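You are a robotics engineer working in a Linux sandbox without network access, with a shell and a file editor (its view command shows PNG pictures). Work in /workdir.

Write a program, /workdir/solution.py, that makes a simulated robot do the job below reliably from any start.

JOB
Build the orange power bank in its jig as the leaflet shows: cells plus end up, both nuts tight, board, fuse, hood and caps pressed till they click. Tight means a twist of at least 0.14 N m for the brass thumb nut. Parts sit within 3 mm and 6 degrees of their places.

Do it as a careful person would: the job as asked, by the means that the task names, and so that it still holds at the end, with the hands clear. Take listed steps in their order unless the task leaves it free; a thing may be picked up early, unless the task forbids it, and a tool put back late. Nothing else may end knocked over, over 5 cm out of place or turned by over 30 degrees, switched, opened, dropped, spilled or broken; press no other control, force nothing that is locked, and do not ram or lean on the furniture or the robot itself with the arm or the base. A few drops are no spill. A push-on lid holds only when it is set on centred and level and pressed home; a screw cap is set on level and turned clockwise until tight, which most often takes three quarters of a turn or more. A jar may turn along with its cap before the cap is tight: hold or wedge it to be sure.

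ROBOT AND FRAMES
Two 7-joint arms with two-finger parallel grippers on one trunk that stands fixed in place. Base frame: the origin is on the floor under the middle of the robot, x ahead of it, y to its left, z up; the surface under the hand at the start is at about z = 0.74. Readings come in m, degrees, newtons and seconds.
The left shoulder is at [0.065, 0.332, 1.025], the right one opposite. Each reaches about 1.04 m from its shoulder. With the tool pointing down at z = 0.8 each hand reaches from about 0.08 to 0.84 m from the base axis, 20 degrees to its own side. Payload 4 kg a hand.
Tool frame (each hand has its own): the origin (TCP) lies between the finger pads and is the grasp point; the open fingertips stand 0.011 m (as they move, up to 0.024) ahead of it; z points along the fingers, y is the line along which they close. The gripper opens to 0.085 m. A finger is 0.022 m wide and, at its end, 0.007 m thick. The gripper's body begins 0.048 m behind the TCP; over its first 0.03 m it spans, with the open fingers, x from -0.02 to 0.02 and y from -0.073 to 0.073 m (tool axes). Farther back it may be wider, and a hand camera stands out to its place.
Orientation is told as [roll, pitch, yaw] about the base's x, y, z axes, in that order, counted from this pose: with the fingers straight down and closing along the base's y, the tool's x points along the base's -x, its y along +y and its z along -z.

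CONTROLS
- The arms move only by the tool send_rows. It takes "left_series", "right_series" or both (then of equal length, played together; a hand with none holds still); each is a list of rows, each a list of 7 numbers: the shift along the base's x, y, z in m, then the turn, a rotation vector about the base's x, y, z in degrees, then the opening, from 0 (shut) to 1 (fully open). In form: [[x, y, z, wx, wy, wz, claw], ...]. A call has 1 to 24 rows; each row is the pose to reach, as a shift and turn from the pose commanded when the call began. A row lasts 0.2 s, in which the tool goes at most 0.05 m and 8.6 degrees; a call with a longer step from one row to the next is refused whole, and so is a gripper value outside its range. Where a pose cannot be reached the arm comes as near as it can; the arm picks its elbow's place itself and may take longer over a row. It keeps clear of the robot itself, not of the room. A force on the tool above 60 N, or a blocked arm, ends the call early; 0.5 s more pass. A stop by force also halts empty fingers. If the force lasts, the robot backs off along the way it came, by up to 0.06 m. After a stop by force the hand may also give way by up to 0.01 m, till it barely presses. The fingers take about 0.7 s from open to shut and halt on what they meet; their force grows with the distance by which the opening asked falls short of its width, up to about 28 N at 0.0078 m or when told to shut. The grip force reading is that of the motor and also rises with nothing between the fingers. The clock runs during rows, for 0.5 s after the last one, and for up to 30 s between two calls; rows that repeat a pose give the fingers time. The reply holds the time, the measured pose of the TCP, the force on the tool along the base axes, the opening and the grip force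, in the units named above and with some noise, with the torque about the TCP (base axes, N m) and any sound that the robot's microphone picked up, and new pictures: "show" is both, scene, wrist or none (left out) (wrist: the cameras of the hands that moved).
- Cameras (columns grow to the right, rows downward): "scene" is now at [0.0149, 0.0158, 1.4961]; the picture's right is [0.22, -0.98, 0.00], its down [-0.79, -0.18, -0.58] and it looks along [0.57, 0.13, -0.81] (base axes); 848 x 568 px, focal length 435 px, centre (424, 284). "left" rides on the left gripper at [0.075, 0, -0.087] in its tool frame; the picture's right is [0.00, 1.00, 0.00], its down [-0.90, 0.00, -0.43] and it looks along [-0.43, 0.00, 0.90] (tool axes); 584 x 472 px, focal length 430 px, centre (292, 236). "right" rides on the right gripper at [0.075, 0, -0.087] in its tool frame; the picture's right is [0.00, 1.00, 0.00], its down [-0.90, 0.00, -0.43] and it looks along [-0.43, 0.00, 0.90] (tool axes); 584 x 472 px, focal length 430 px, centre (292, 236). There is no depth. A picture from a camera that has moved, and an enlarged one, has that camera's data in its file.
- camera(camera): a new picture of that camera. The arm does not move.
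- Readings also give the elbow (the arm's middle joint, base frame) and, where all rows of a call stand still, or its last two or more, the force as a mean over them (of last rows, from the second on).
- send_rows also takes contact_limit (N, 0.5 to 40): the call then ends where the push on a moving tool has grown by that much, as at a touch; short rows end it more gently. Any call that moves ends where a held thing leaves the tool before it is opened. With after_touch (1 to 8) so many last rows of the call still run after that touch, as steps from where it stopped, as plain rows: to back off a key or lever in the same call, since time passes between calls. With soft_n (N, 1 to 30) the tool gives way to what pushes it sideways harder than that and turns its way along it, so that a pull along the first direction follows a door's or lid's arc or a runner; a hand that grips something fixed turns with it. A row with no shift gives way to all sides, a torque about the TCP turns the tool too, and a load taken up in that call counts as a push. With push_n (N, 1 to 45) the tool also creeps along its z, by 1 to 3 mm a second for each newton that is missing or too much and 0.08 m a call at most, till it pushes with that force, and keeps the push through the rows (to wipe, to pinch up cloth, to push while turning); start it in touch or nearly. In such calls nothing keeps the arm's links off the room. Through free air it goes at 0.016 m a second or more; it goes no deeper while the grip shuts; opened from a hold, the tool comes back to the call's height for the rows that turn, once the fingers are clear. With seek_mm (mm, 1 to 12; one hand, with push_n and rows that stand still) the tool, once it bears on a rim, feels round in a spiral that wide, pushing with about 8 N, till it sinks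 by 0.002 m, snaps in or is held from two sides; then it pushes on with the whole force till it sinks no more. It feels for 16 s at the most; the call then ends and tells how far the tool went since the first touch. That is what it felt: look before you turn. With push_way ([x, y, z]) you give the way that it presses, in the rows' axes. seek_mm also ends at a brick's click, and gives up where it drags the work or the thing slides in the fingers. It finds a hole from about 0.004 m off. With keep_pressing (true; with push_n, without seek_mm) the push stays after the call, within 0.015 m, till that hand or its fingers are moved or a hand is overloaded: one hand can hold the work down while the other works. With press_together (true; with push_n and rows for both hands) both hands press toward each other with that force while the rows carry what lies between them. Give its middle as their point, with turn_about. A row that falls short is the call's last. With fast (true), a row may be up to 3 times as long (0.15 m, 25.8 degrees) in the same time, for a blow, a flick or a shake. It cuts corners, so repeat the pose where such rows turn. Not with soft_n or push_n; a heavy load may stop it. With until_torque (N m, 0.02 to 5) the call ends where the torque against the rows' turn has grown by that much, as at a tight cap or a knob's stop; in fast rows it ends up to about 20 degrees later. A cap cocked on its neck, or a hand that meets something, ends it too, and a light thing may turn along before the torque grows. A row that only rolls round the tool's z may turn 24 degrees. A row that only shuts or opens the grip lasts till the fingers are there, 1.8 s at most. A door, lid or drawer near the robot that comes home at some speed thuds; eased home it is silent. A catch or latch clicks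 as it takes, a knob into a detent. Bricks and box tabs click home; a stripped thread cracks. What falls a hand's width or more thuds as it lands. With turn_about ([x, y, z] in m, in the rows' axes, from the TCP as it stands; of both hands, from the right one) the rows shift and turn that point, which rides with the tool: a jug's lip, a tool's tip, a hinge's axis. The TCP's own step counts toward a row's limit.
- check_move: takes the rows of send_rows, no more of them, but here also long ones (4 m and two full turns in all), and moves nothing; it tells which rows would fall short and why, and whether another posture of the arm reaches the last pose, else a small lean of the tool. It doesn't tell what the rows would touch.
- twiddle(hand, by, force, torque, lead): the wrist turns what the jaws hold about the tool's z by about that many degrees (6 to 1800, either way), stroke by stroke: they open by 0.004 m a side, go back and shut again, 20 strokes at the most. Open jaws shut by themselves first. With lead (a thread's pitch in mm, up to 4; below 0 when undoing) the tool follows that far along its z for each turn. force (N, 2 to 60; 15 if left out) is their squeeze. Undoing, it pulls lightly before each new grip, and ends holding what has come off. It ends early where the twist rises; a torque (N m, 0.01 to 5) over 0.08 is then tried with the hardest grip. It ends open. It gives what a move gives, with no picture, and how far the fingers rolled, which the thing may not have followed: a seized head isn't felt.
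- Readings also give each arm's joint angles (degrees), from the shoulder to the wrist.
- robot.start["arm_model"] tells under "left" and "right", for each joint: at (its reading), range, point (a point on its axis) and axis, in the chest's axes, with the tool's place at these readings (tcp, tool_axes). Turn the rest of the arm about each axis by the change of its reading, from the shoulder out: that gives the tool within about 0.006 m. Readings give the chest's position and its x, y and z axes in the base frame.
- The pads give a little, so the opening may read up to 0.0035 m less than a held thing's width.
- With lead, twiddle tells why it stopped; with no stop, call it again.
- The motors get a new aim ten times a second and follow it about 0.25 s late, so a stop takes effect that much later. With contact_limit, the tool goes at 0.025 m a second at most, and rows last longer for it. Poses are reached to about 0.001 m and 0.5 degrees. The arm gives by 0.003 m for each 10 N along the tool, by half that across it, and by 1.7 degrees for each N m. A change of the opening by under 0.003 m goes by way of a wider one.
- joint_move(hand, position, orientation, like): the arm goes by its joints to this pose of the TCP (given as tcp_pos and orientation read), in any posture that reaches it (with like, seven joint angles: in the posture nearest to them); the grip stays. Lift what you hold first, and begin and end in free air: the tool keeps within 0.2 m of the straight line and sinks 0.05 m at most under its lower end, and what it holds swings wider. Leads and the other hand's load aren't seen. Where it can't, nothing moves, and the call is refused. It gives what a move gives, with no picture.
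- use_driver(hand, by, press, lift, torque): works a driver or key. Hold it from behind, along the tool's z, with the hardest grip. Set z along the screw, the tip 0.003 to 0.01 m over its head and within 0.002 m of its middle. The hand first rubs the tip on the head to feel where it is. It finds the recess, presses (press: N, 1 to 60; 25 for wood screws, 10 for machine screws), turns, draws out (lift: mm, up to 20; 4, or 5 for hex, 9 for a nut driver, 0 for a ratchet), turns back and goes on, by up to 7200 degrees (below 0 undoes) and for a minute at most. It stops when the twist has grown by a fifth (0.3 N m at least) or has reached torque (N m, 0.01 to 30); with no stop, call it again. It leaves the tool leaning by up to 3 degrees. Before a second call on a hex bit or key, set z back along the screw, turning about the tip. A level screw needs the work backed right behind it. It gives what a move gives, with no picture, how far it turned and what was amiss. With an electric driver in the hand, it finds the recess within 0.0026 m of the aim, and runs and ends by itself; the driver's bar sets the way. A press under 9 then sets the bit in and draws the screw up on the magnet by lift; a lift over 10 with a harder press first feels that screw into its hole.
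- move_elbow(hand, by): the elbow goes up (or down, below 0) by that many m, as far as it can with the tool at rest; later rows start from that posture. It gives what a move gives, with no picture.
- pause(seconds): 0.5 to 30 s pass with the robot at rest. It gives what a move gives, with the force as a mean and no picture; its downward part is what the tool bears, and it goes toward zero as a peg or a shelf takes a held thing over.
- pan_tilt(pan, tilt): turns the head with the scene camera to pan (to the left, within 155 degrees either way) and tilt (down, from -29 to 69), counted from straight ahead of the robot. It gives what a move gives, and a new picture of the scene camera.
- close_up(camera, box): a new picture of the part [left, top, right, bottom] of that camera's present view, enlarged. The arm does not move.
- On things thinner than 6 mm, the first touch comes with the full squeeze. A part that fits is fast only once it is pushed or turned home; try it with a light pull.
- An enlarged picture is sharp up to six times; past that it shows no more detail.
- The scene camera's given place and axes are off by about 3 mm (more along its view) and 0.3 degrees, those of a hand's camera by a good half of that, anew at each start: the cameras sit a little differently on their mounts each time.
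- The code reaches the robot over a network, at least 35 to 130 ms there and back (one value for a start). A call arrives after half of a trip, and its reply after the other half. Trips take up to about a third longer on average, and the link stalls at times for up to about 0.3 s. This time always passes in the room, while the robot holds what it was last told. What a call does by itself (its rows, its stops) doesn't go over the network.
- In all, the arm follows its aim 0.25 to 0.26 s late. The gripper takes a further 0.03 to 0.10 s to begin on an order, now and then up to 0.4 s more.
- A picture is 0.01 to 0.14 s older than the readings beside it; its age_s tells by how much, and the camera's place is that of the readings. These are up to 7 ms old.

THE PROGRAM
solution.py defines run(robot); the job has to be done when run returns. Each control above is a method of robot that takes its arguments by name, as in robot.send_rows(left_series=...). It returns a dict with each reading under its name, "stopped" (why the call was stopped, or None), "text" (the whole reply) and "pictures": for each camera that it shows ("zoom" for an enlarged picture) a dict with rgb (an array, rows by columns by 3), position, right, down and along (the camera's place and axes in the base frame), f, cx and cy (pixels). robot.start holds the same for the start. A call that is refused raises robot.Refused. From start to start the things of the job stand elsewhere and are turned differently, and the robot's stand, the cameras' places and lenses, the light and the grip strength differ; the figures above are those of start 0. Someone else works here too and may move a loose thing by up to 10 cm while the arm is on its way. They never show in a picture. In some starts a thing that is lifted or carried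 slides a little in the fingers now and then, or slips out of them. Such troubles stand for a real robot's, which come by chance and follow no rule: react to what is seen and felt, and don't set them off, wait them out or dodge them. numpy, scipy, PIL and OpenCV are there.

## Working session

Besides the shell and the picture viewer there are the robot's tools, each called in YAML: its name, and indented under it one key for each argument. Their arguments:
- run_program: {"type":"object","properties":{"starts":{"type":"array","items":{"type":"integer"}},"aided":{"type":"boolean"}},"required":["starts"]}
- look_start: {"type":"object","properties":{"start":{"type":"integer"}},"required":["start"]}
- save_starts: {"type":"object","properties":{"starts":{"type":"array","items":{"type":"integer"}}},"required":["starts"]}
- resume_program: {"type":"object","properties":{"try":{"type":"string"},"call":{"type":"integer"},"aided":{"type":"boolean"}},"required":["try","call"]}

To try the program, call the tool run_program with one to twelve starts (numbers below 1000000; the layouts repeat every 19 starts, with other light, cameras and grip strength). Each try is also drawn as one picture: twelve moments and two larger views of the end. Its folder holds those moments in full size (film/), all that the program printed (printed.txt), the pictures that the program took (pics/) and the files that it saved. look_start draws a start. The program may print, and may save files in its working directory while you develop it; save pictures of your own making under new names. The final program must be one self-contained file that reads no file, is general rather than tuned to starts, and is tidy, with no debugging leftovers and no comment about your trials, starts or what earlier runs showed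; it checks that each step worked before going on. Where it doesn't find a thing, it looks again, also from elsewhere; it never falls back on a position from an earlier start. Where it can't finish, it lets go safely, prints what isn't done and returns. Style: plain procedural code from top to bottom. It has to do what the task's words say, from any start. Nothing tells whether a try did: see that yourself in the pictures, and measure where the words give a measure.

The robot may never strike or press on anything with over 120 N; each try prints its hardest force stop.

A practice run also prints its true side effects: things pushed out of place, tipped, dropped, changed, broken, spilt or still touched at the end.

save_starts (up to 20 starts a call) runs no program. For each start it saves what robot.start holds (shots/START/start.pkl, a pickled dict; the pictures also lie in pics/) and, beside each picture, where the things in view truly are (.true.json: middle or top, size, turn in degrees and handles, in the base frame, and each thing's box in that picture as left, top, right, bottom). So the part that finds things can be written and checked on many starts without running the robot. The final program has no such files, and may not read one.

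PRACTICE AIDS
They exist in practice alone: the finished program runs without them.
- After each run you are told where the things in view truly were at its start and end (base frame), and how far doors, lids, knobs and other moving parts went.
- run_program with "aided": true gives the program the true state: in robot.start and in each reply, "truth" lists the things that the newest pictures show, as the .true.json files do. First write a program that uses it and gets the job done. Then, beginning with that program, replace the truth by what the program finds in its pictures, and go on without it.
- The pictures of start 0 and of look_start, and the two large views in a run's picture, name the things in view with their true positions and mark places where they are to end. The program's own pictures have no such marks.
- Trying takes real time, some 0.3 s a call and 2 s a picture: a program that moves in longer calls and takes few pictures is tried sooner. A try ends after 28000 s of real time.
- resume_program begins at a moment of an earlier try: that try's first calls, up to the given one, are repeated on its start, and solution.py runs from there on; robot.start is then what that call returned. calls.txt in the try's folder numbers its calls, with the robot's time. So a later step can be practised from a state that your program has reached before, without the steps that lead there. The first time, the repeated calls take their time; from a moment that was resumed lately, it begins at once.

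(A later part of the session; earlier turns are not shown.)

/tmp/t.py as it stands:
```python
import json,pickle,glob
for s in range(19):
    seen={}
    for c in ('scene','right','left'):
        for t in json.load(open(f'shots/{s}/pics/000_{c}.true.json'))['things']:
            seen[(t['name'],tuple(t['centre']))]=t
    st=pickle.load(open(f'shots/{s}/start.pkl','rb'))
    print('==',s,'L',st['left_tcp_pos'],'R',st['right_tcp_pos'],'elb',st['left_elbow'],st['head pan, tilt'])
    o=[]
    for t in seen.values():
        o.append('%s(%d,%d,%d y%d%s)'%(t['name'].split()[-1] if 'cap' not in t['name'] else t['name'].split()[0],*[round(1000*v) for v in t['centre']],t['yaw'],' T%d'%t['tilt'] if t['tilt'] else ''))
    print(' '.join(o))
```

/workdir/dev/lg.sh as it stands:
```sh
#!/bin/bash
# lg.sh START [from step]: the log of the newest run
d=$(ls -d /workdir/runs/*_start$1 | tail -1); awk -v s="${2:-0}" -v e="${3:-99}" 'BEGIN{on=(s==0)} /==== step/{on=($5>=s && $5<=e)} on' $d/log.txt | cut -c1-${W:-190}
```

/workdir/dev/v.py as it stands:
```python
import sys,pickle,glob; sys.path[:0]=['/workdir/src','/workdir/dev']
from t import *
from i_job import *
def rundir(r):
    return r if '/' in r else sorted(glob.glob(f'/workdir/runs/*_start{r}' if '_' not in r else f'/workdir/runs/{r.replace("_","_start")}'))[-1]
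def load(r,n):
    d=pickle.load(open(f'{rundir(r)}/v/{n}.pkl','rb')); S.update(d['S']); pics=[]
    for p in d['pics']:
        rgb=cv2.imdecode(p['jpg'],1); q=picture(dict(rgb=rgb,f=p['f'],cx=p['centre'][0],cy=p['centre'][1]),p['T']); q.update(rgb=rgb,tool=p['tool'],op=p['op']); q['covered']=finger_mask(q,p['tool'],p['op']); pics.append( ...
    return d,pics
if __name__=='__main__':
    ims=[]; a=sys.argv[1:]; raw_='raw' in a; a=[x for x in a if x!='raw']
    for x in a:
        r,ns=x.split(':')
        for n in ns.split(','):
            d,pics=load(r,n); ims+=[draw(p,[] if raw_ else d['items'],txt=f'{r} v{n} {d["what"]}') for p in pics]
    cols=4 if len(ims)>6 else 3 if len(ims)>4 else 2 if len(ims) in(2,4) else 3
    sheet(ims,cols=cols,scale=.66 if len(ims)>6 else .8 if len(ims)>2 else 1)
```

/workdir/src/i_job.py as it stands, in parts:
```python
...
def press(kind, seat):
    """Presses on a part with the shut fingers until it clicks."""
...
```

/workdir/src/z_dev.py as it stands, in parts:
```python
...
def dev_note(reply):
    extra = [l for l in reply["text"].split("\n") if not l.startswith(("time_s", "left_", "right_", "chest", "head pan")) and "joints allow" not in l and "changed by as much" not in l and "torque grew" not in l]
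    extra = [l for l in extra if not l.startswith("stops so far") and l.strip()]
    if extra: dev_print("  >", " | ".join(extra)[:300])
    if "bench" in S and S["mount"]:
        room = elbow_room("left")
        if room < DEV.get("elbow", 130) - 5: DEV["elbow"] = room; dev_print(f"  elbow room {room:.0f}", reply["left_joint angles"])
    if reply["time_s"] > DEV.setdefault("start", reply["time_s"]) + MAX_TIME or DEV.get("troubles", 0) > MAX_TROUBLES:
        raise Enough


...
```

```bash
cd /workdir; for s in 39 40 45 47; do echo "--- $s"; dev/lg.sh $s | head -8; done; for s in 41 42 43 44 46 48; do echo "--- $s"; grep -a "cal \|refused\|elbow\|end real" runs/032_start$s/log.txt | cut -c1-200; done
```

```text
--- 39
55 #23 cal left 0.93 [589.9 205.  739.8] [ 0.7  1.5  3.7 -0.1  0.  -0. ]
72 #30   swing refused right 0 [37.4, 48.5, -16.2, 59.5, 15.5, 51.0, -57.3] [ 65.9  55.8   0.   55.3  47.6  66.7 -82.5] [576.8 183.8 931.9] [531.6 211.2 925.6]
74 #31   swing refused right 1 [44.3, 45.4, -0.3, 54.1, -0.5, 57.7, -48.3] [ 65.9  55.8   0.   55.3  47.6  66.7 -82.5] [577.2 184.1 982.8] [531.6 211.2 925.6]
77 #32   swing refused right 1 [-19.4, -5.3, 1.3, 116.6, 0.3, 68.4, 0.4] [ 65.9  55.8   0.   55.3  47.6  66.7 -82.5] [ 299.4 -420.2 1020.1] [531.6 211.2 925.6]
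77 #32 !! Trouble: the right arm finds no way.
77 #32 !! Not done: cell, cell, cell, cell, cell, cell, cell, cell, spacer, plate, nut, nut, nut, board, fuse, hood, black cap, black cap, blue cap.
77 #32 end real 76 cpu 7
--- 40
56 #23 cal left 0.94 [590.1 204.8 739.7] [ 0.1  1.3  2.1 -0.1  0.   0. ]
72 #30   swing refused right 0 [37.3, 48.5, -16.6, 60.1, 16.0, 50.4, -57.6] [ 65.9  55.8   0.   55.3  47.6  66.7 -82.4] [574.9 184.5 928.6] [531.9 211.  925.5]
74 #31   swing refused right 1 [44.5, 45.3, -0.2, 55.1, -0.6, 56.9, -48.2] [ 65.9  55.8   0.   55.3  47.6  66.7 -82.4] [575.1 184.5 978.9] [531.9 211.  925.5]
78 #32   swing refused right 1 [-19.2, -5.2, 1.4, 116.6, 0.3, 68.5, 0.4] [ 65.9  55.8   0.   55.3  47.6  66.7 -82.4] [ 299.4 -420.1 1019.9] [531.9 211.  925.5]
78 #32 !! Trouble: the right arm finds no way.
78 #32 !! Not done: cell, cell, cell, cell, cell, cell, cell, cell, spacer, plate, nut, nut, nut, board, fuse, hood, black cap, black cap, blue cap.
78 #32 end real 75 cpu 6
--- 45
53 #23 cal left 0.94 [589.9 255.2 739.8] [-0.4 -2.5 -0.7  0.1 -0.   0. ]
70 #30   swing refused right 0 [42.3, 54.6, -15.6, 46.5, 16.3, 57.9, -58.8] [ 67.6  64.2   0.   36.8  44.9  74.9 -75.9] [577.  235.1 931.8] [531.7 261.4 925.6]
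72 #31   swing refused right 1 [47.7, 52.5, 0.1, 39.9, 0.6, 65.2, -51.6] [ 67.6  64.2   0.   36.8  44.9  74.9 -75.9] [577.3 234.8 982.4] [531.7 261.4 925.6]
76 #32   swing refused right 1 [-19.7, -5.2, 0.9, 116.5, 0.2, 68.4, 0.4] [ 67.6  64.2   0.   36.8  44.9  74.9 -75.9] [ 299.8 -419.8 1020.1] [531.7 261.4 925.6]
76 #32 !! Trouble: the right arm finds no way.
76 #32 !! Not done: cell, cell, cell, cell, cell, cell, cell, cell, spacer, plate, nut, nut, nut, board, fuse, hood, black cap, black cap, blue cap.
76 #32 end real 76 cpu 6
--- 47
54 #24 cal left 0.94 [540.1 254.9 739.7] [-0.9 -1.   0.5  0.  -0.  -0. ]
74 #32   swing refused right 0 [44.1, 49.1, -16.4, 58.8, 19.2, 51.6, -65.7] [ 71.6  60.6   0.   44.7  45.6  74.6 -81.9] [526.2 233.6 928.8] [481.8 261.1 925.5]
75 #33   swing refused right 1 [51.0, 46.0, -0.3, 53.7, 2.4, 57.6, -55.9] [ 71.6  60.6   0.   44.7  45.6  74.6 -81.9] [526.4 233.7 979. ] [481.8 261.1 925.5]
79 #34   swing refused right 1 [-19.8, -5.1, 1.0, 116.5, 0.1, 68.6, 0.7] [ 71.6  60.6   0.   44.7  45.6  74.6 -81.9] [ 299.2 -420.1 1019.7] [481.8 261.1 925.5]
79 #34 !! Trouble: the right arm finds no way.
79 #34 !! Not done: cell, cell, cell, cell, cell, cell, cell, cell, spacer, plate, nut, nut, nut, board, fuse, hood, black cap, black cap, blue cap.
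79 #34 end real 76 cpu 6
--- 41
54 #23 cal left 0.94 [539.8 155.  740.1] [-0.4  1.4 -0.2 -0.1 -0.   0. ]
100 #43 cal right 0.91 [539.8 155.1 739.9] [ 0.4  0.7  1.8 -0.1 -0.  -0. ]
236 #120   elbow room 120 [-7.4, 40.1, -0.3, 72.2, -6.9, 56.5, -21.8]
401 #232   elbow room 115 [-7.7, 45.0, -3.4, 68.0, 2.7, 67.1, -126.9]
404 #235   elbow room 107 [-8.2, 48.9, -4.6, 70.6, 3.9, 60.9, -126.3]
1695 #1090 end real 2416 cpu 122
--- 42
56 #23 cal left 0.93 [539.9 155.  740. ] [ 0.   1.9 -2.1 -0.1 -0.  -0. ]
96 #43 cal right 0.93 [539.9 154.9 740. ] [-0.5  0.4 -0.6  0.  -0.1 -0. ]
133 #69   elbow room 124 [-10.3, 26.7, -3.3, 89.2, 0.7, 58.8, 7.2]
137 #72   elbow room 116 [-6.8, 48.5, -1.9, 48.7, 0.9, 77.4, 5.6]
711 #450   elbow room 109 [-8.3, 45.0, -5.0, 68.4, 4.2, 66.7, -125.1]
846 #553   elbow room 95 [-16.7, 28.4, -2.5, 120.4, -51.8, 51.2, 110.9]
1479 #966   swing refused left 0 [12.2, 63.6, -2.5, 27.2, -37.6, 89.3, -89.6] [ 39.6  49.9   0.   56.5  30.2 100.3  48.6] [688.5 -17.  970.2] [540.  131.5 970.2]
1480 #967   swing refused left 1 [12.4, 65.4, -2.6, 14.1, -37.9, 98.2, -96.7] [ 39.6  49.9   0.   56.5  30.2 100.3  48.6] [ 688.6  -16.9 1020.1] [540.  131.5 970.2]
1480 #967   swing refused left 1 [12.4, 65.4, -2.6, 14.1, -37.9, 98.2, -96.7] [ 39.6  49.9   0.   56.5  30.2 100.3  48.6] [ 688.6  -16.9 1020.1] [540.  131.5 970.2]
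1854 #1210 end real 2593 cpu 165
--- 43
58 #23 cal left 0.93 [590. 155. 740.] [-0.5 -1.3 -1.1  0.  -0.   0. ]
101 #44 cal right 0.91 [589.9 155.  740. ] [ 0.2 -0.5  0.8 -0.   0.   0.1]
196 #94   elbow room 88 [-11.3, 51.6, -5.3, 55.8, -3.0, 65.6, -134.6]
1472 #942 end real 2145 cpu 107
--- 44
53 #23 cal left 0.95 [540.  154.9 740. ] [-0.1  1.1  0.7 -0.1 -0.  -0.1]
95 #43 cal right 0.93 [540.  154.8 739.9] [-1.   0.4 -0.7 -0.1 -0.1  0. ]
225 #124   elbow room 123 [-5.5, 50.7, -8.3, 56.9, 6.6, 72.4, -36.8]
266 #152   elbow room 117 [-7.3, 44.7, -0.4, 63.5, -4.5, 75.3, 128.6]
371 #229   elbow room 107 [-7.8, 54.1, -5.2, 59.3, 4.9, 66.7, -122.8]
622 #435   elbow room 100 [-16.5, 25.1, -0.4, 118.5, -16.5, 28.5, 55.7]
623 #437   elbow room 87 [-17.5, 33.2, -3.5, 119.7, -18.3, 19.1, 57.8]
626 #439   elbow room 75 [-19.2, 36.0, -5.2, 120.1, -19.0, 15.8, 58.9]
1419 #956 end real 2149 cpu 115
--- 46
55 #23 cal left 0.94 [540.1 155.  740. ] [ 0.6  0.9 -3.8 -0.1  0.  -0. ]
98 #43 cal right 0.91 [539.8 155.1 739.9] [-1.1  0.6 -2.9 -0.  -0.   0. ]
318 #194   elbow room 125 [-5.8, 45.1, -7.4, 68.1, 5.6, 67.3, -99.5]
411 #263   elbow room 112 [-7.3, 51.6, -4.2, 54.6, 3.3, 74.3, -122.0]
597 #373   elbow room 106 [-9.0, 45.6, -6.2, 67.5, 4.6, 67.1, -122.7]
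776 #513   elbow room 101 [-12.5, 35.5, -21.4, 106.3, -12.9, 28.3, 66.8]
1186 #775   elbow room 81 [-21.3, 28.8, -6.8, 118.0, -34.1, 21.3, -41.5]
1188 #778   elbow room 56 [-23.2, 36.6, -12.3, 118.7, -37.6, 12.0, -37.6]
1193 #781   elbow room 51 [-23.0, 39.0, -13.7, 117.6, -38.2, 8.9, -37.0]
1708 #1121 end real 2412 cpu 141
--- 48
53 #23 cal left 0.94 [540.  154.8 739.9] [-0.5 -0.7 -2.6 -0.  -0.   0. ]
95 #43 cal right 0.92 [540.  154.7 739.9] [ 1.7 -0.6 -1.   0.   0.1 -0. ]
200 #95   elbow room 106 [-11.7, 34.8, -1.0, 82.3, 0.4, 63.1, 101.1]
1532 #1027 end real 2229 cpu 117
```

```bash
cd /workdir; dev/lg.sh 46 13 | grep -av "stroke" | cut -c1-170
```

```text
1159 #762 ==== step 13 board cpu 101
1177 #771   inspect v57 board 0.77 [-237.1   10.6   13.6] yaw -0.4 tilt 19.1
1177 #771 plan board direct 3.4 None
1177 #771 pick left board cost 3.4 lean 22 open 17
1186 #775   elbow room 81 [-21.3, 28.8, -6.8, 118.0, -34.1, 21.3, -41.5]
1187 #777   hover v58 board 0.85 [-236.9   10.7   13.8] yaw -0.4 tilt 18.9
1188 #778   elbow room 56 [-23.2, 36.6, -12.3, 118.7, -37.6, 12.0, -37.6]
1193 #781   > the left upper arm leant on something, up to 58 N | hardest press of base, trunk or arm so far: 58 N
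1193 #781   elbow room 51 [-23.0, 39.0, -13.7, 117.6, -38.2, 8.9, -37.0]
1193 #781   short [ 5.2 -3.9 12.3]
1194 #782   > the left upper arm leant on something, up to 67 N | hardest press of base, trunk or arm so far: 67 N | stopped in row 1 (left hand): the arm was blocked (up
1194 #782 !! Trouble: the left arm was stopped: stopped in row 1 (left hand): the arm was blocked (upper arm on something outside); the commanded pose is now the measured
1194 #782 ==== step 13 board cpu 103
1196 #783   > hardest press of base, trunk or arm so far: 67 N
1197 #784   > hardest press of base, trunk or arm so far: 67 N
1201 #785   > hardest press of base, trunk or arm so far: 67 N
1201 #786   > hardest press of base, trunk or arm so far: 67 N
1202 #787   > hardest press of base, trunk or arm so far: 67 N
1203 #788   > hardest press of base, trunk or arm so far: 67 N
1205 #790   > hardest press of base, trunk or arm so far: 67 N
1213 #791   > hardest press of base, trunk or arm so far: 67 N
1213 #792   > hardest press of base, trunk or arm so far: 67 N
1214 #793   > hardest press of base, trunk or arm so far: 67 N
1215 #794   > hardest press of base, trunk or arm so far: 67 N
1215 #795   inspect v59 board 0.73 [-239.7   17.8   13.9] yaw 2.8 tilt 8.5
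1215 #795 plan board direct 1.5 None
1215 #795 pick left board cost 1.5 lean 1 open 17
1217 #796   > hardest press of base, trunk or arm so far: 67 N
1220 #797   > hardest press of base, trunk or arm so far: 67 N
1221 #798   > hardest press of base, trunk or arm so far: 67 N
1222 #799   > hardest press of base, trunk or arm so far: 67 N
1223 #800   > hardest press of base, trunk or arm so far: 67 N
1223 #801   hover v60 board 0.91 [-239.7   17.9   13.9] yaw 2.8 tilt 8.3
1224 #802   > hardest press of base, trunk or arm so far: 67 N
1225 #803   > hardest press of base, trunk or arm so far: 67 N
1227 #804   > hardest press of base, trunk or arm so far: 67 N
1228 #805   > hardest press of base, trunk or arm so far: 67 N
1228 #805   short [ 0.3 -0.6 -0.4]
1229 #806   > hardest press of base, trunk or arm so far: 67 N
1232 #807   > hardest press of base, trunk or arm so far: 67 N
1234 #808   > hardest press of base, trunk or arm so far: 67 N
1235 #809   > hardest press of base, trunk or arm so far: 67 N
1235 #810   held v61 board 0.81 [-0.5  0.6  0.2][-0.   0.3  0.4] [  1.2   1.8 115.2] yaw -0.4 tilt 0.2
1236 #811   > hardest press of base, trunk or arm so far: 67 N
1237 #812   > hardest press of base, trunk or arm so far: 67 N
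1239 #813   > heard: snap | hardest press of base, trunk or arm so far: 67 N
1239 #813   push 4 [-0.1  0.2 -0.5] [0.8, -3.0, -2.1] True
1240 #814   > hardest press of base, trunk or arm so far: 67 N
1241 #815   > hardest press of base, trunk or arm so far: 67 N
1241 #815 ==== step 14 fuse cpu 105
1243 #816   > hardest press of base, trunk or arm so far: 67 N
1244 #817   > hardest press of base, trunk or arm so far: 67 N
1245 #818   > hardest press of base, trunk or arm so far: 67 N
1247 #820   > hardest press of base, trunk or arm so far: 67 N
1249 #821   > hardest press of base, trunk or arm so far: 67 N
1250 #822   > hardest press of base, trunk or arm so far: 67 N
1251 #823   > hardest press of base, trunk or arm so far: 67 N
1251 #824   inspect v62 fuse 0.55 [173.1 -13.6   2.4] yaw 30.7 tilt 97.1
1251 #824 plan fuse direct inf handover 6.8
1251 #824 pick right fuse cost 2.9 lean 0 open 29
1256 #825   > hardest press of base, trunk or arm so far: 67 N
1260 #826   > hardest press of base, trunk or arm so far: 67 N
1263 #827   > hardest press of base, trunk or arm so far: 67 N
1264 #828   > hardest press of base, trunk or arm so far: 67 N
1265 #829   > hardest press of base, trunk or arm so far: 67 N
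1265 #830   hover v63 fuse 0.70 [173.1 -13.8   2.8] yaw 31.2 tilt 90.0
1266 #831   > hardest press of base, trunk or arm so far: 67 N
1267 #832   > hardest press of base, trunk or arm so far: 67 N
1269 #833   > hardest press of base, trunk or arm so far: 67 N
1270 #834   > hardest press of base, trunk or arm so far: 67 N
1270 #834   short [ 0.8 -0.5  0.3]
1271 #835   > hardest press of base, trunk or arm so far: 67 N
1273 #836   > hardest press of base, trunk or arm so far: 67 N
1275 #837   > hardest press of base, trunk or arm so far: 67 N
1280 #838   > hardest press of base, trunk or arm so far: 67 N
1284 #839   > hardest press of base, trunk or arm so far: 67 N
1286 #840   > hardest press of base, trunk or arm so far: 67 N
1287 #841   > hardest press of base, trunk or arm so far: 67 N
1288 #843   > hardest press of base, trunk or arm so far: 67 N
1288 #844   held v64 fuse 0.73 [ 0.1 -0.  -0.5][0.1 2.9 0.4] [132.6 -99.8 242.6] yaw -90.2 tilt 47.9
1289 #845   > hardest press of base, trunk or arm so far: 67 N
1290 #846   > hardest press of base, trunk or arm so far: 67 N
1293 #847   > hardest press of base, trunk or arm so far: 67 N
1294 #848   > hardest press of base, trunk or arm so far: 67 N
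1294 #848   handover [-0.1 -0.1 -0.4]
1295 #849   > hardest press of base, trunk or arm so far: 67 N
1296 #850   > hardest press of base, trunk or arm so far: 67 N
1297 #851   > hardest press of base, trunk or arm so far: 67 N
1298 #852   > hardest press of base, trunk or arm so far: 67 N
1302 #853   > hardest press of base, trunk or arm so far: 67 N
1306 #854   > hardest press of base, trunk or arm so far: 67 N
1307 #855   > hardest press of base, trunk or arm so far: 67 N
1308 #856   > hardest press of base, trunk or arm so far: 67 N
1308 #857   held v65 fuse 0.69 [ 0.1 -0.  -0. ][ 0.  -2.5 -0. ] [  0.8  10.7 117. ] yaw -179.9 tilt 2.5
1309 #858   > hardest press of base, trunk or arm so far: 67 N
1310 #859   > hardest press of base, trunk or arm so far: 67 N
1312 #860   > hardest press of base, trunk or arm so far: 67 N
1312 #860   push 4 [-0.4  0.3  0.5] [-0.9, -0.5, 1.0] False
1313 #861   > hardest press of base, trunk or arm so far: 67 N
1313 #861   push 11 [ 0.3 -0.2  0. ] [-4.1, 0.7, 11.2] False
1314 #862   > heard: snap | hardest press of base, trunk or arm so far: 67 N
1314 #862   push 19 [ 1.4 -0.4 -1. ] [-4.0, 3.3, 23.6] True
1316 #863   > hardest press of base, trunk or arm so far: 67 N
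1317 #864   > hardest press of base, trunk or arm so far: 67 N
1317 #864 ==== step 15 hood cpu 110
1320 #865   > hardest press of base, trunk or arm so far: 67 N
1322 #866   > hardest press of base, trunk or arm so far: 67 N
1323 #867   > hardest press of base, trunk or arm so far: 67 N
1324 #869   > hardest press of base, trunk or arm so far: 67 N
1326 #870   > hardest press of base, trunk or arm so far: 67 N
1327 #871   > hardest press of base, trunk or arm so far: 67 N
1328 #872   > hardest press of base, trunk or arm so far: 67 N
1328 #873   inspect v66 hood 0.87 [201.1 135.2  30.8] yaw -105.1 tilt 0.4
1328 #873 plan hood direct 1.0 None
1328 #873 pick left hood cost 1.0 lean 10 open 68
1330 #874   > hardest press of base, trunk or arm so far: 67 N
1331 #875   > hardest press of base, trunk or arm so far: 67 N
1332 #876   > hardest press of base, trunk or arm so far: 67 N
1332 #877   hover v67 hood 0.90 [201.1 135.2  31.5] yaw -105.1 tilt 0.0
1334 #878   > hardest press of base, trunk or arm so far: 67 N
1334 #879   > hardest press of base, trunk or arm so far: 67 N
1335 #880   > hardest press of base, trunk or arm so far: 67 N
1339 #881   > hardest press of base, trunk or arm so far: 67 N
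1340 #882   > hardest press of base, trunk or arm so far: 67 N
1340 #882   short [1.1 1.  0.4]
1341 #883   > hardest press of base, trunk or arm so far: 67 N
1343 #884   > hardest press of base, trunk or arm so far: 67 N
1345 #885   > hardest press of base, trunk or arm so far: 67 N
1348 #886   > heard: thud | hardest press of base, trunk or arm so far: 67 N | stopped (left hand): the held thing left the tool; the commanded pose is now the measured o
1348 #886 !! Trouble: the hood slipped out of the left hand.
1348 #886 ==== step 15 hood cpu 112
1351 #887   > hardest press of base, trunk or arm so far: 67 N
1352 #888   > hardest press of base, trunk or arm so far: 67 N
1355 #890   > hardest press of base, trunk or arm so far: 67 N
1356 #891   > hardest press of base, trunk or arm so far: 67 N
1357 #892   > hardest press of base, trunk or arm so far: 67 N
1358 #894   > hardest press of base, trunk or arm so far: 67 N
1367 #895   > hardest press of base, trunk or arm so far: 67 N
1367 #896   > hardest press of base, trunk or arm so far: 67 N
1368 #897   > hardest press of base, trunk or arm so far: 67 N
1368 #898 stock v68 black cap [-50 107   5] 0.73; blue cap [98 32  6] 0.29; hood [-16 113  33] 0.36; black cap [ 41 170   3] 0.72 missing {}
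1374 #899   > hardest press of base, trunk or arm so far: 67 N
1375 #900   > hardest press of base, trunk or arm so far: 67 N
1376 #901   > hardest press of base, trunk or arm so far: 67 N
1377 #902   > hardest press of base, trunk or arm so far: 67 N
1378 #904   > hardest press of base, trunk or arm so far: 67 N
1384 #905   > hardest press of base, trunk or arm so far: 67 N
1384 #906   > hardest press of base, trunk or arm so far: 67 N
1385 #907   > hardest press of base, trunk or arm so far: 67 N
1385 #908   inspect v69 hood 0.44 [-15.1 110.5  36.8] yaw 149.4 tilt 5.6
1385 #908 plan hood direct 0.6 None
1385 #908 pick left hood cost 0.6 lean 6 open 68
1387 #909   > hardest press of base, trunk or arm so far: 67 N
1393 #910   > hardest press of base, trunk or arm so far: 67 N
1394 #911   > hardest press of base, trunk or arm so far: 67 N
1395 #912   > hardest press of base, trunk or arm so far: 67 N
1395 #913   hover v70 hood 0.41 [-14.9 110.5  36.9] yaw 149.3 tilt 5.8
1396 #914   > hardest press of base, trunk or arm so far: 67 N
1397 #915   > hardest press of base, trunk or arm so far: 67 N
1398 #916   > hardest press of base, trunk or arm so far: 67 N
1398 #917   > hardest press of base, trunk or arm so far: 67 N
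1399 #918   > hardest press of base, trunk or arm so far: 67 N
1402 #919   > hardest press of base, trunk or arm so far: 67 N
1402 #919   short [-0.2  0.1  0.4]
1404 #920   > hardest press of base, trunk or arm so far: 67 N
1405 #921   > hardest press of base, trunk or arm so far: 67 N
1406 #922   > hardest press of base, trunk or arm so far: 67 N
1406 #922 !! Trouble: the fingers did not get hold of the hood.
1406 #922 ==== step 15 hood cpu 118
1407 #923   > hardest press of base, trunk or arm so far: 67 N
1408 #924   > hardest press of base, trunk or arm so far: 67 N
1409 #925   > hardest press of base, trunk or arm so far: 67 N
1412 #927   > hardest press of base, trunk or arm so far: 67 N
1413 #928   > hardest press of base, trunk or arm so far: 67 N
1414 #929   > hardest press of base, trunk or arm so far: 67 N
1415 #931   > hardest press of base, trunk or arm so far: 67 N
1419 #932   > hardest press of base, trunk or arm so far: 67 N
1420 #933   > hardest press of base, trunk or arm so far: 67 N
1421 #934   > hardest press of base, trunk or arm so far: 67 N
1421 #935 stock v71 black cap [-50 107   5] 0.73; blue cap [98 32  6] 0.29; hood [-15 110  37] 0.36; black cap [ 41 170   3] 0.72 missing {}
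1423 #936   > hardest press of base, trunk or arm so far: 67 N
1425 #937   > hardest press of base, trunk or arm so far: 67 N
1426 #938   > hardest press of base, trunk or arm so far: 67 N
1429 #940   > hardest press of base, trunk or arm so far: 67 N
1430 #941   > hardest press of base, trunk or arm so far: 67 N
1431 #942   > hardest press of base, trunk or arm so far: 67 N
1431 #943   inspect v72 hood 0.50 [-13.  112.4  42.5] yaw -30.9 tilt 0.3
1431 #943 plan hood direct 1.0 None
1431 #943 pick left hood cost 1.0 lean 0 open 68
1432 #944   > hardest press of base, trunk or arm so far: 67 N
1441 #945   > hardest press of base, trunk or arm so far: 67 N
1442 #946   > hardest press of base, trunk or arm so far: 67 N
1443 #947   > hardest press of base, trunk or arm so far: 67 N
1443 #948   hover v73 hood 0.33 [-13.  112.3  42. ] yaw -30.9 tilt 0.0
1444 #949   > hardest press of base, trunk or arm so far: 67 N
1445 #950   > hardest press of base, trunk or arm so far: 67 N
1448 #951   > hardest press of base, trunk or arm so far: 67 N
1448 #951   short [0.7 2.3 1.2]
1449 #952   > hardest press of base, trunk or arm so far: 67 N
1449 #952 !! Trouble: the fingers did not get hold of the hood.
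1449 #952 ==== step 15 hood cpu 122
1450 #953   > hardest press of base, trunk or arm so far: 67 N
1451 #954   > hardest press of base, trunk or arm so far: 67 N
1452 #955   > hardest press of base, trunk or arm so far: 67 N
1456 #957   > hardest press of base, trunk or arm so far: 67 N
1456 #958   > hardest press of base, trunk or arm so far: 67 N
1458 #959   > hardest press of base, trunk or arm so far: 67 N
1459 #961   > hardest press of base, trunk or arm so far: 67 N
1468 #962   > hardest press of base, trunk or arm so far: 67 N
1469 #963   > hardest press of base, trunk or arm so far: 67 N
1470 #964   > hardest press of base, trunk or arm so far: 67 N
1470 #965 stock v74 black cap [-50 107   5] 0.73; blue cap [98 32  6] 0.29; hood [-13 112  42] 0.36; black cap [ 41 170   3] 0.72 missing {}
1472 #966   > hardest press of base, trunk or arm so far: 67 N
1473 #967   > hardest press of base, trunk or arm so far: 67 N
1479 #969   > hardest press of base, trunk or arm so far: 67 N
1480 #970   > hardest press of base, trunk or arm so far: 67 N
1480 #971   inspect v75 hood 0.42 [-14.9 106.7  36.4] yaw -30.9 tilt 8.3
1480 #971 plan hood direct 2.0 None
1480 #971 pick left hood cost 2.0 lean 21 open 68
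1485 #972   > hardest press of base, trunk or arm so far: 67 N
1486 #973   > hardest press of base, trunk or arm so far: 67 N
1487 #974   > hardest press of base, trunk or arm so far: 67 N
1487 #975   hover v76 hood 0.32 [-13.9 108.6  36.3] yaw -30.8 tilt 0.0
1488 #976   > hardest press of base, trunk or arm so far: 67 N
1491 #977   > hardest press of base, trunk or arm so far: 67 N
1492 #978   > hardest press of base, trunk or arm so far: 67 N
1492 #978   short [-0.5  0.2 -0.1]
1494 #979   > hardest press of base, trunk or arm so far: 67 N
1496 #980   > hardest press of base, trunk or arm so far: 67 N
1498 #981   > hardest press of base, trunk or arm so far: 67 N
1500 #982   > hardest press of base, trunk or arm so far: 67 N
1500 #983   held v77 hood 0.40 [-0.9 -1.1  0.4][-2.6  1.  -0.1] [ -0.2  -1.2 152.6] yaw -0.6 tilt 3.1
1501 #984   > hardest press of base, trunk or arm so far: 67 N
1502 #985   > hardest press of base, trunk or arm so far: 67 N
1503 #986   > hardest press of base, trunk or arm so far: 67 N
1503 #987   > hardest press of base, trunk or arm so far: 67 N
1503 #987 !! Trouble: the hood slipped out of the left hand.
1503 #987 ==== step 15 hood cpu 125
1506 #988   > hardest press of base, trunk or arm so far: 67 N
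1507 #989   > hardest press of base, trunk or arm so far: 67 N
1510 #991   > hardest press of base, trunk or arm so far: 67 N
1511 #992   > hardest press of base, trunk or arm so far: 67 N
1512 #993   > hardest press of base, trunk or arm so far: 67 N
1513 #995   > hardest press of base, trunk or arm so far: 67 N
1522 #996   > hardest press of base, trunk or arm so far: 67 N
1523 #997   > hardest press of base, trunk or arm so far: 67 N
1524 #998   > hardest press of base, trunk or arm so far: 67 N
1524 #999 stock v78 black cap [-50 107   5] 0.73; blue cap [98 32  6] 0.29; black cap [ 41 170   3] 0.72; hood [  22 -124   31] 0.51 missing {}
1528 #1000   > hardest press of base, trunk or arm so far: 67 N
1530 #1001   > hardest press of base, trunk or arm so far: 67 N
1533 #1003   > hardest press of base, trunk or arm so far: 67 N
1534 #1004   > hardest press of base, trunk or arm so far: 67 N
1535 #1005   > hardest press of base, trunk or arm so far: 67 N
1535 #1006   inspect v79 hood 0.39 [  24.5 -122.2   26.3] yaw 38.8 tilt 6.3
1535 #1006 plan hood direct 0.4 None
1535 #1006 pick left hood cost 0.4 lean 6 open 68
1537 #1007   > hardest press of base, trunk or arm so far: 67 N
1539 #1008   > hardest press of base, trunk or arm so far: 67 N
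1540 #1009   > hardest press of base, trunk or arm so far: 67 N
1541 #1010   > hardest press of base, trunk or arm so far: 67 N
1541 #1011   hover v80 hood 0.48 [  24.6 -122.6   26.6] yaw 39.5 tilt 5.8
1542 #1012   > hardest press of base, trunk or arm so far: 67 N
1543 #1013   > hardest press of base, trunk or arm so far: 67 N
1544 #1014   > hardest press of base, trunk or arm so far: 67 N
1547 #1015   > hardest press of base, trunk or arm so far: 67 N
1547 #1015   short [ 2.   0.2 13.9]
1548 #1016   > hardest press of base, trunk or arm so far: 67 N
1548 #1016 !! Trouble: the fingers did not get hold of the hood.
1548 #1016 ==== step 15 hood cpu 130
1549 #1017   > hardest press of base, trunk or arm so far: 67 N
1550 #1018   > hardest press of base, trunk or arm so far: 67 N
1551 #1019   > hardest press of base, trunk or arm so far: 67 N
1559 #1021   > hardest press of base, trunk or arm so far: 67 N
1560 #1022   > hardest press of base, trunk or arm so far: 67 N
1572 #1024   > hardest press of base, trunk or arm so far: 67 N
1572 #1025   > hardest press of base, trunk or arm so far: 67 N
1572 #1026 stock v81 black cap [-50 107   5] 0.73; blue cap [98 32  6] 0.29; black cap [ 41 170   3] 0.72; hood [  24 -122   26] 0.51 missing {}
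1575 #1027   > hardest press of base, trunk or arm so far: 67 N
1576 #1028   > hardest press of base, trunk or arm so far: 67 N
1577 #1029   > hardest press of base, trunk or arm so far: 67 N
1578 #1031   > hardest press of base, trunk or arm so far: 67 N
1582 #1032   > hardest press of base, trunk or arm so far: 67 N
1583 #1033   > hardest press of base, trunk or arm so far: 67 N
1584 #1034   > hardest press of base, trunk or arm so far: 67 N
1584 #1035   inspect v82 hood 0.43 [  26.2 -126.    21.4] yaw -139.6 tilt 6.2
1584 #1035 plan hood direct 1.9 None
1584 #1035 pick left hood cost 1.9 lean 20 open 68
1586 #1036   > hardest press of base, trunk or arm so far: 67 N
1588 #1037   > hardest press of base, trunk or arm so far: 67 N
1589 #1038   > hardest press of base, trunk or arm so far: 67 N
1590 #1039   > hardest press of base, trunk or arm so far: 67 N
1590 #1040   hover v83 hood 0.37 [  23.9 -126.    31.5] yaw -139.7 tilt 0.0
1591 #1041   > hardest press of base, trunk or arm so far: 67 N
1592 #1042   > hardest press of base, trunk or arm so far: 67 N
1593 #1043   > hardest press of base, trunk or arm so far: 67 N
1596 #1044   > hardest press of base, trunk or arm so far: 67 N
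1597 #1045   > hardest press of base, trunk or arm so far: 67 N
1597 #1045   short [ 0.6 -0.8  0.5]
1598 #1046   > hardest press of base, trunk or arm so far: 67 N
1599 #1047   > hardest press of base, trunk or arm so far: 67 N
1600 #1048   > hardest press of base, trunk or arm so far: 67 N
1600 #1048 !! Trouble: the fingers did not get hold of the hood.
1600 #1048 ==== step 15 hood cpu 134
1601 #1049   > hardest press of base, trunk or arm so far: 67 N
1602 #1050   > hardest press of base, trunk or arm so far: 67 N
1605 #1051   > hardest press of base, trunk or arm so far: 67 N
1606 #1052   > hardest press of base, trunk or arm so far: 67 N
1608 #1054   > hardest press of base, trunk or arm so far: 67 N
1609 #1055   > hardest press of base, trunk or arm so far: 67 N
1610 #1056   > hardest press of base, trunk or arm so far: 67 N
1612 #1058   > hardest press of base, trunk or arm so far: 67 N
1615 #1059   > hardest press of base, trunk or arm so far: 67 N
1616 #1060   > hardest press of base, trunk or arm so far: 67 N
1617 #1061   > hardest press of base, trunk or arm so far: 67 N
1617 #1062 stock v84 black cap [-50 107   5] 0.73; blue cap [98 32  6] 0.29; black cap [ 41 170   3] 0.72; hood [  27 -127   32] 0.51 missing {}
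1619 #1063   > hardest press of base, trunk or arm so far: 67 N
1621 #1064   > hardest press of base, trunk or arm so far: 67 N
1621 #1065   > hardest press of base, trunk or arm so far: 67 N
1622 #1066   > hardest press of base, trunk or arm so far: 67 N
1624 #1068   > hardest press of base, trunk or arm so far: 67 N
1628 #1069   > hardest press of base, trunk or arm so far: 67 N
1629 #1070   > hardest press of base, trunk or arm so far: 67 N
1630 #1071   > hardest press of base, trunk or arm so far: 67 N
1630 #1072   inspect v85 hood 0.38 [  24.7 -124.1   26.7] yaw 38.5 tilt 5.9
1630 #1072 plan hood direct 2.0 None
1630 #1072 pick left hood cost 2.0 lean 6 open 68
1632 #1073   > hardest press of base, trunk or arm so far: 67 N
1643 #1074   > hardest press of base, trunk or arm so far: 67 N
1644 #1075   > hardest press of base, trunk or arm so far: 67 N
1645 #1076   > hardest press of base, trunk or arm so far: 67 N
1645 #1077   hover v86 hood 0.33 [  25.1 -124.2   26.5] yaw 39.2 tilt 6.2
1647 #1078   > hardest press of base, trunk or arm so far: 67 N
1647 #1079   > hardest press of base, trunk or arm so far: 67 N
1648 #1080   > hardest press of base, trunk or arm so far: 67 N
1652 #1081   > hardest press of base, trunk or arm so far: 67 N
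1653 #1082   > hardest press of base, trunk or arm so far: 67 N
1653 #1082   short [ 1.  -0.1  0.6]
1654 #1083   > hardest press of base, trunk or arm so far: 67 N
1656 #1084   > hardest press of base, trunk or arm so far: 67 N
1656 #1085   > hardest press of base, trunk or arm so far: 67 N
1656 #1085 !! Trouble: the fingers did not get hold of the hood.
1656 #1085 ==== step 15 hood cpu 137
1658 #1086   > hardest press of base, trunk or arm so far: 67 N
1659 #1087   > hardest press of base, trunk or arm so far: 67 N
1661 #1088   > hardest press of base, trunk or arm so far: 67 N
1662 #1089   > hardest press of base, trunk or arm so far: 67 N
1665 #1091   > hardest press of base, trunk or arm so far: 67 N
1666 #1092   > hardest press of base, trunk or arm so far: 67 N
1667 #1093   > hardest press of base, trunk or arm so far: 67 N
1668 #1095   > hardest press of base, trunk or arm so far: 67 N
1678 #1096   > hardest press of base, trunk or arm so far: 67 N
1679 #1097   > hardest press of base, trunk or arm so far: 67 N
1680 #1098   > hardest press of base, trunk or arm so far: 67 N
1680 #1099 stock v87 black cap [-50 107   5] 0.73; blue cap [98 32  6] 0.29; black cap [ 41 170   3] 0.72; hood [  25 -124   27] 0.51 missing {}
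1683 #1100   > hardest press of base, trunk or arm so far: 67 N
1684 #1101   > hardest press of base, trunk or arm so far: 67 N
1684 #1102   > hardest press of base, trunk or arm so far: 67 N
1686 #1104   > hardest press of base, trunk or arm so far: 67 N
1690 #1105   > hardest press of base, trunk or arm so far: 67 N
1690 #1106   > hardest press of base, trunk or arm so far: 67 N
1692 #1107   > hardest press of base, trunk or arm so far: 67 N
1692 #1108   inspect v88 hood 0.43 [  24.9 -125.7   21.4] yaw -140.7 tilt 6.2
1692 #1108 plan hood direct 1.1 None
1692 #1108 pick left hood cost 1.1 lean 12 open 68
1693 #1109   > hardest press of base, trunk or arm so far: 67 N
1696 #1110   > hardest press of base, trunk or arm so far: 67 N
1697 #1111   > hardest press of base, trunk or arm so far: 67 N
1698 #1112   > hardest press of base, trunk or arm so far: 67 N
1698 #1113   hover v89 hood 0.30 [  24.7 -125.8   31.5] yaw -140.7 tilt 0.0
1699 #1114   > hardest press of base, trunk or arm so far: 67 N
1700 #1115   > hardest press of base, trunk or arm so far: 67 N
1703 #1116   > hardest press of base, trunk or arm so far: 67 N
1704 #1117   > hardest press of base, trunk or arm so far: 67 N
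1704 #1117   short [ 0.3  0.3 -0. ]
1705 #1118   > hardest press of base, trunk or arm so far: 67 N
1706 #1119   > hardest press of base, trunk or arm so far: 67 N
1707 #1120   > hardest press of base, trunk or arm so far: 67 N
1707 #1120 !! Trouble: the fingers did not get hold of the hood.
1708 #1121   > hardest press of base, trunk or arm so far: 67 N
1708 #1121 !! Cut short.
1708 #1121 end real 2412 cpu 141
```

```bash
cd /workdir; cat > dev/lg.sh <<'EOF'
#!/bin/bash
# lg.sh START [from step] [to step]: the log of the newest run
d=$(ls -d /workdir/runs/*_start$1 | tail -1); awk -v s="${2:-0}" -v e="${3:-99}" 'BEGIN{on=(s==0)} /==== step/{on=($5>=s && $5<=e)} on' $d/log.txt | grep -av "  > hardest press\|  stroke .* None$" | sed 's/ | hardest press[^|]*//; s/; the commanded pose is now the measured one//' | cut -c1-${W:-170}
EOF
sed -i 's/if not l.startswith("stops so far") and l.strip()/if not l.startswith(("stops so far", "hardest press")) and l.strip()/' src/z_dev.py; cd dev; python v.py 46:69,72,79,85
```

```text
(no output)
```

View /tmp/a.png

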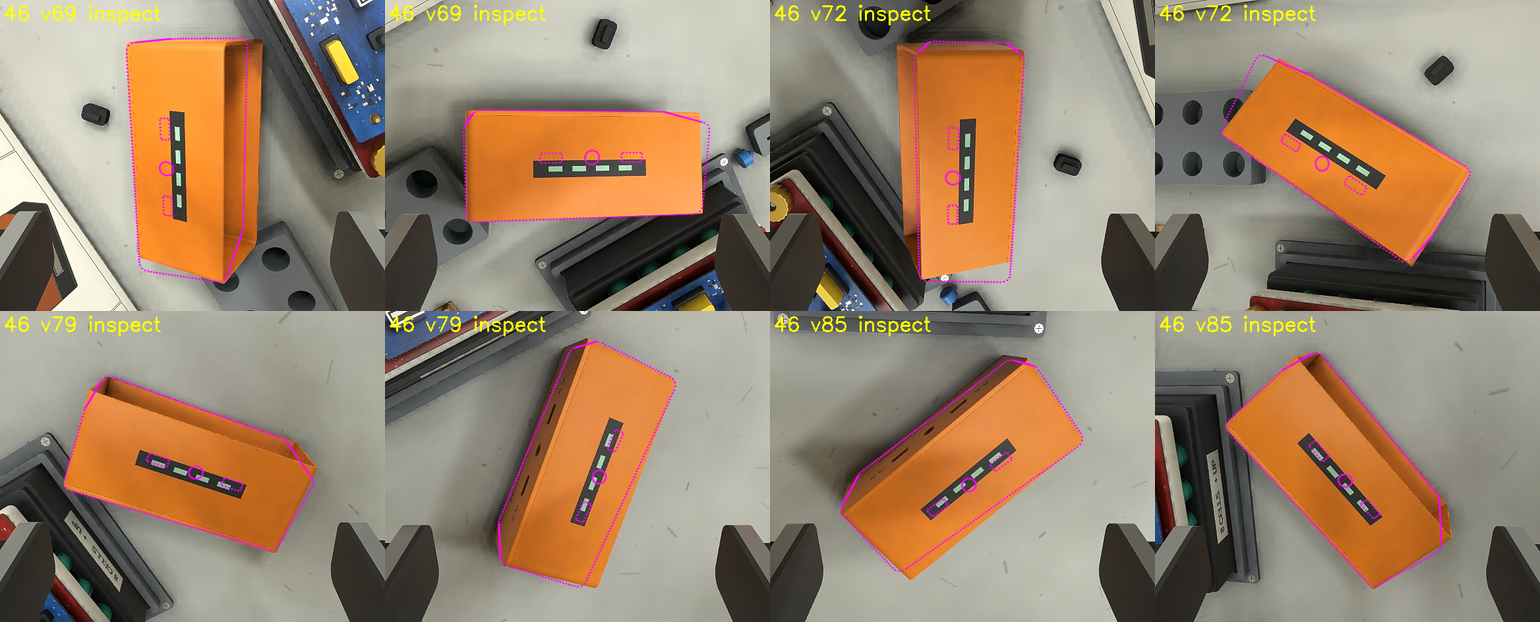

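```bash
cd /workdir; t() { grep -av "  > hardest press\|  stroke .* None$\|elbow room" runs/032_start$1/log.txt | sed 's/; the commanded pose is now the measured one//' | awk -v a=$2 -v b=$3 '$1>=a && $1<=b' | cut -c1-150; }; echo 41; t 41 520 665 | awk 'NR<14 || !/push/' ; t 41 1240 1300 | grep -av push; t 41 1340 1450 | grep -av "push\|stock"; echo 48; t 48 600 690
```

```text
41
522 #316   push 4 [-0.2  0.2 -0.1] [1.2, 0.2, -0.2] False
527 #321   seated v29 cell 0.60 [-0.7 -0.7  0.4] [-0.9 -0.1  0.1] [ 12.1 -12.7  40.6] yaw 0.1 tilt 0.9
527 #321 ==== step 7 cell cpu 62
536 #328   inspect v30 cell 0.51 [-115.2  103.8   34.3] yaw -6.7 tilt 0.4
536 #328 plan cell direct 0.2 None
536 #328 pick left cell cost 0.2 lean 0 open 28
544 #333   hover v31 cell 0.64 [-115.2  104.    34.4] yaw -8.2 tilt 0.0
550 #337   short [ 0.5 -0.4  0.2]
558 #343   held v32 cell 0.44 [2.9 0.6 0. ][-0.7 14.8  0.1] [ 33.7 -10.8 101. ] yaw -15.1 tilt 14.7
564 #349   push 4 [ 2.3  1.  25.7] [-0.3, 0.7, 0.8] False
567 #353   held v33 cell 0.43 [-1.6 -0.9 -0.1][ 1.6 -1.1 -0.3] [ 36.5 -11.2 103.6] yaw -14.8 tilt 1.8
573 #359   push 4 [ 1.2  0.6 26.1] [-0.3, 0.6, 2.0] False
575 #360   push 9 [ 0.6 -0.5 26.2] [0.8, 1.1, 0.0] False
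624 #412 !! Trouble: the cell does not go onto its place.
624 #412 ==== step 7 cell cpu 66
643 #427   inspect v34 cell 0.68 [  82.2 -159.1   31.7] yaw -38.9 tilt 0.5
643 #427 plan cell direct 0.4 None
643 #427 pick left cell cost 0.4 lean 0 open 28
652 #432   hover v35 cell 0.81 [  82.1 -158.9   32.3] yaw -44.6 tilt 0.0
658 #436   short [ 0.2 -0.8 -0.1]
665 #442   held v36 cell 0.70 [ 0.8 -0.1 -0.2][ 0.5 -0.1  0. ] [ 35.6 -12.6 101.8] yaw -14.9 tilt 0.5
1247 #803   inspect v55 board 0.69 [-190.2   38.    17.8] yaw -5.2 tilt 0.6
1247 #803 plan board direct 1.5 None
1247 #803 pick left board cost 1.5 lean 0 open 17
1257 #809   hover v56 board 0.77 [-190.    38.    17.8] yaw -5.2 tilt 0.0
1264 #815   short [-1.   0.2 -2.4]
1265 #816 !! Trouble: the fingers did not get hold of the board.
1265 #816 ==== step 13 board cpu 90
1285 #828 stock v57 hood [182 131  31] 0.81; board [-190   38   18] 0.67; black cap [-52  79   5] 0.68; blue cap [84 82  5] 0.59; black cap [ 293 -110
1299 #838   inspect v58 board 0.72 [-190.    37.9   17.3] yaw -5.2 tilt 0.8
1299 #838 plan board direct 1.5 None
1299 #838 pick left board cost 1.5 lean 0 open 17
1349 #874   inspect v61 fuse 0.53 [257.9 126.7   2.6] yaw -96.5 tilt 96.7
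1349 #874 plan fuse direct inf handover 7.0
1349 #874 pick right fuse cost 3.0 lean 0 open 29
1366 #880   hover v62 fuse 0.76 [257.9 126.9   2.8] yaw -97.4 tilt 90.0
1370 #883   short [ 0.   0.4 -0.1]
1376 #886   > stopped in row 8 (right hand): the held thing left the tool
1376 #886 !! Trouble: the fuse slipped out of the right hand.
1376 #886 ==== step 14 fuse cpu 99
1416 #909   inspect v64 fuse 0.46 [262.6  95.2   8.3] yaw 104.1 tilt 92.8
1416 #909 plan fuse direct 10.0 handover 5.5
1416 #909 pick right fuse cost 2.2 lean 0 open 16
1431 #915   hover v65 fuse 0.76 [262.7  94.8   9.5] yaw -156.9 tilt 90.0
1436 #918   short [1.  0.4 0.1]
48
604 #410   inspect v38 plate 0.67 [-158.  -130.1    7.1] yaw -171.3 tilt 2.2
604 #410 plan plate direct 1.3 None
604 #410 pick left plate cost 1.3 lean 0 open 24
609 #415   hover v39 plate 0.84 [-158.1 -129.6    7.8] yaw -171.3 tilt 0.0
614 #419   short [ 0.1 -0.8  0.1]
632 #426   held v40 plate 0.90 [-0.4 -0.8  0.3][ 1.1 -0.  -0.1] [  0.3  -1.1 110.1] yaw 0.4 tilt 1.0
637 #431   push 4 [ 1.1 -0.2 -0.1] [-0.9, 0.1, 0.8] False
642 #436   seated v41 plate 0.86 [ 1.4  0.3 -0.8] [-0.7  5.  -0.1] [-0.4  2.1 79.9] yaw -0.0 tilt 5.1
642 #436 !! Trouble: the plate is not home.
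642 #436 ==== step 9 plate cpu 76
648 #442   inspect v42 plate 0.70 [-0.3  1.1 80.2] yaw -0.0 tilt 2.0
648 #442 plan plate direct 0.3 None
648 #442 pick left plate cost 0.3 lean 0 open 24
653 #446   hover v43 plate 0.84 [-0.1  1.4 80.2] yaw 0.0 tilt 0.0
659 #451   short [-0.1  0.4 -0.2]
664 #456   held v44 plate 0.87 [-0.3 -0.9  0. ][ 1.1  0.  -0.2] [  0.5  -0.5 109.7] yaw 0.1 tilt 1.1
671 #462   push 4 [ 0.2 -0.2 -0.1] [-0.6, -0.4, 0.2] False
675 #467   seated v45 plate 0.87 [ 0.2  0.1 -1. ] [-1.   4.9 -0.1] [-0.2  0.9 79.8] yaw -0.0 tilt 5.0
675 #467 ==== step 10 nut cpu 79
689 #477   inspect v46 nut 0.58 [-64.7 178.6   4.2] yaw 92.0 tilt 0.8
689 #477 plan nut direct 0.5 None
689 #477 pick left nut cost 0.5 lean 0 open 30
```

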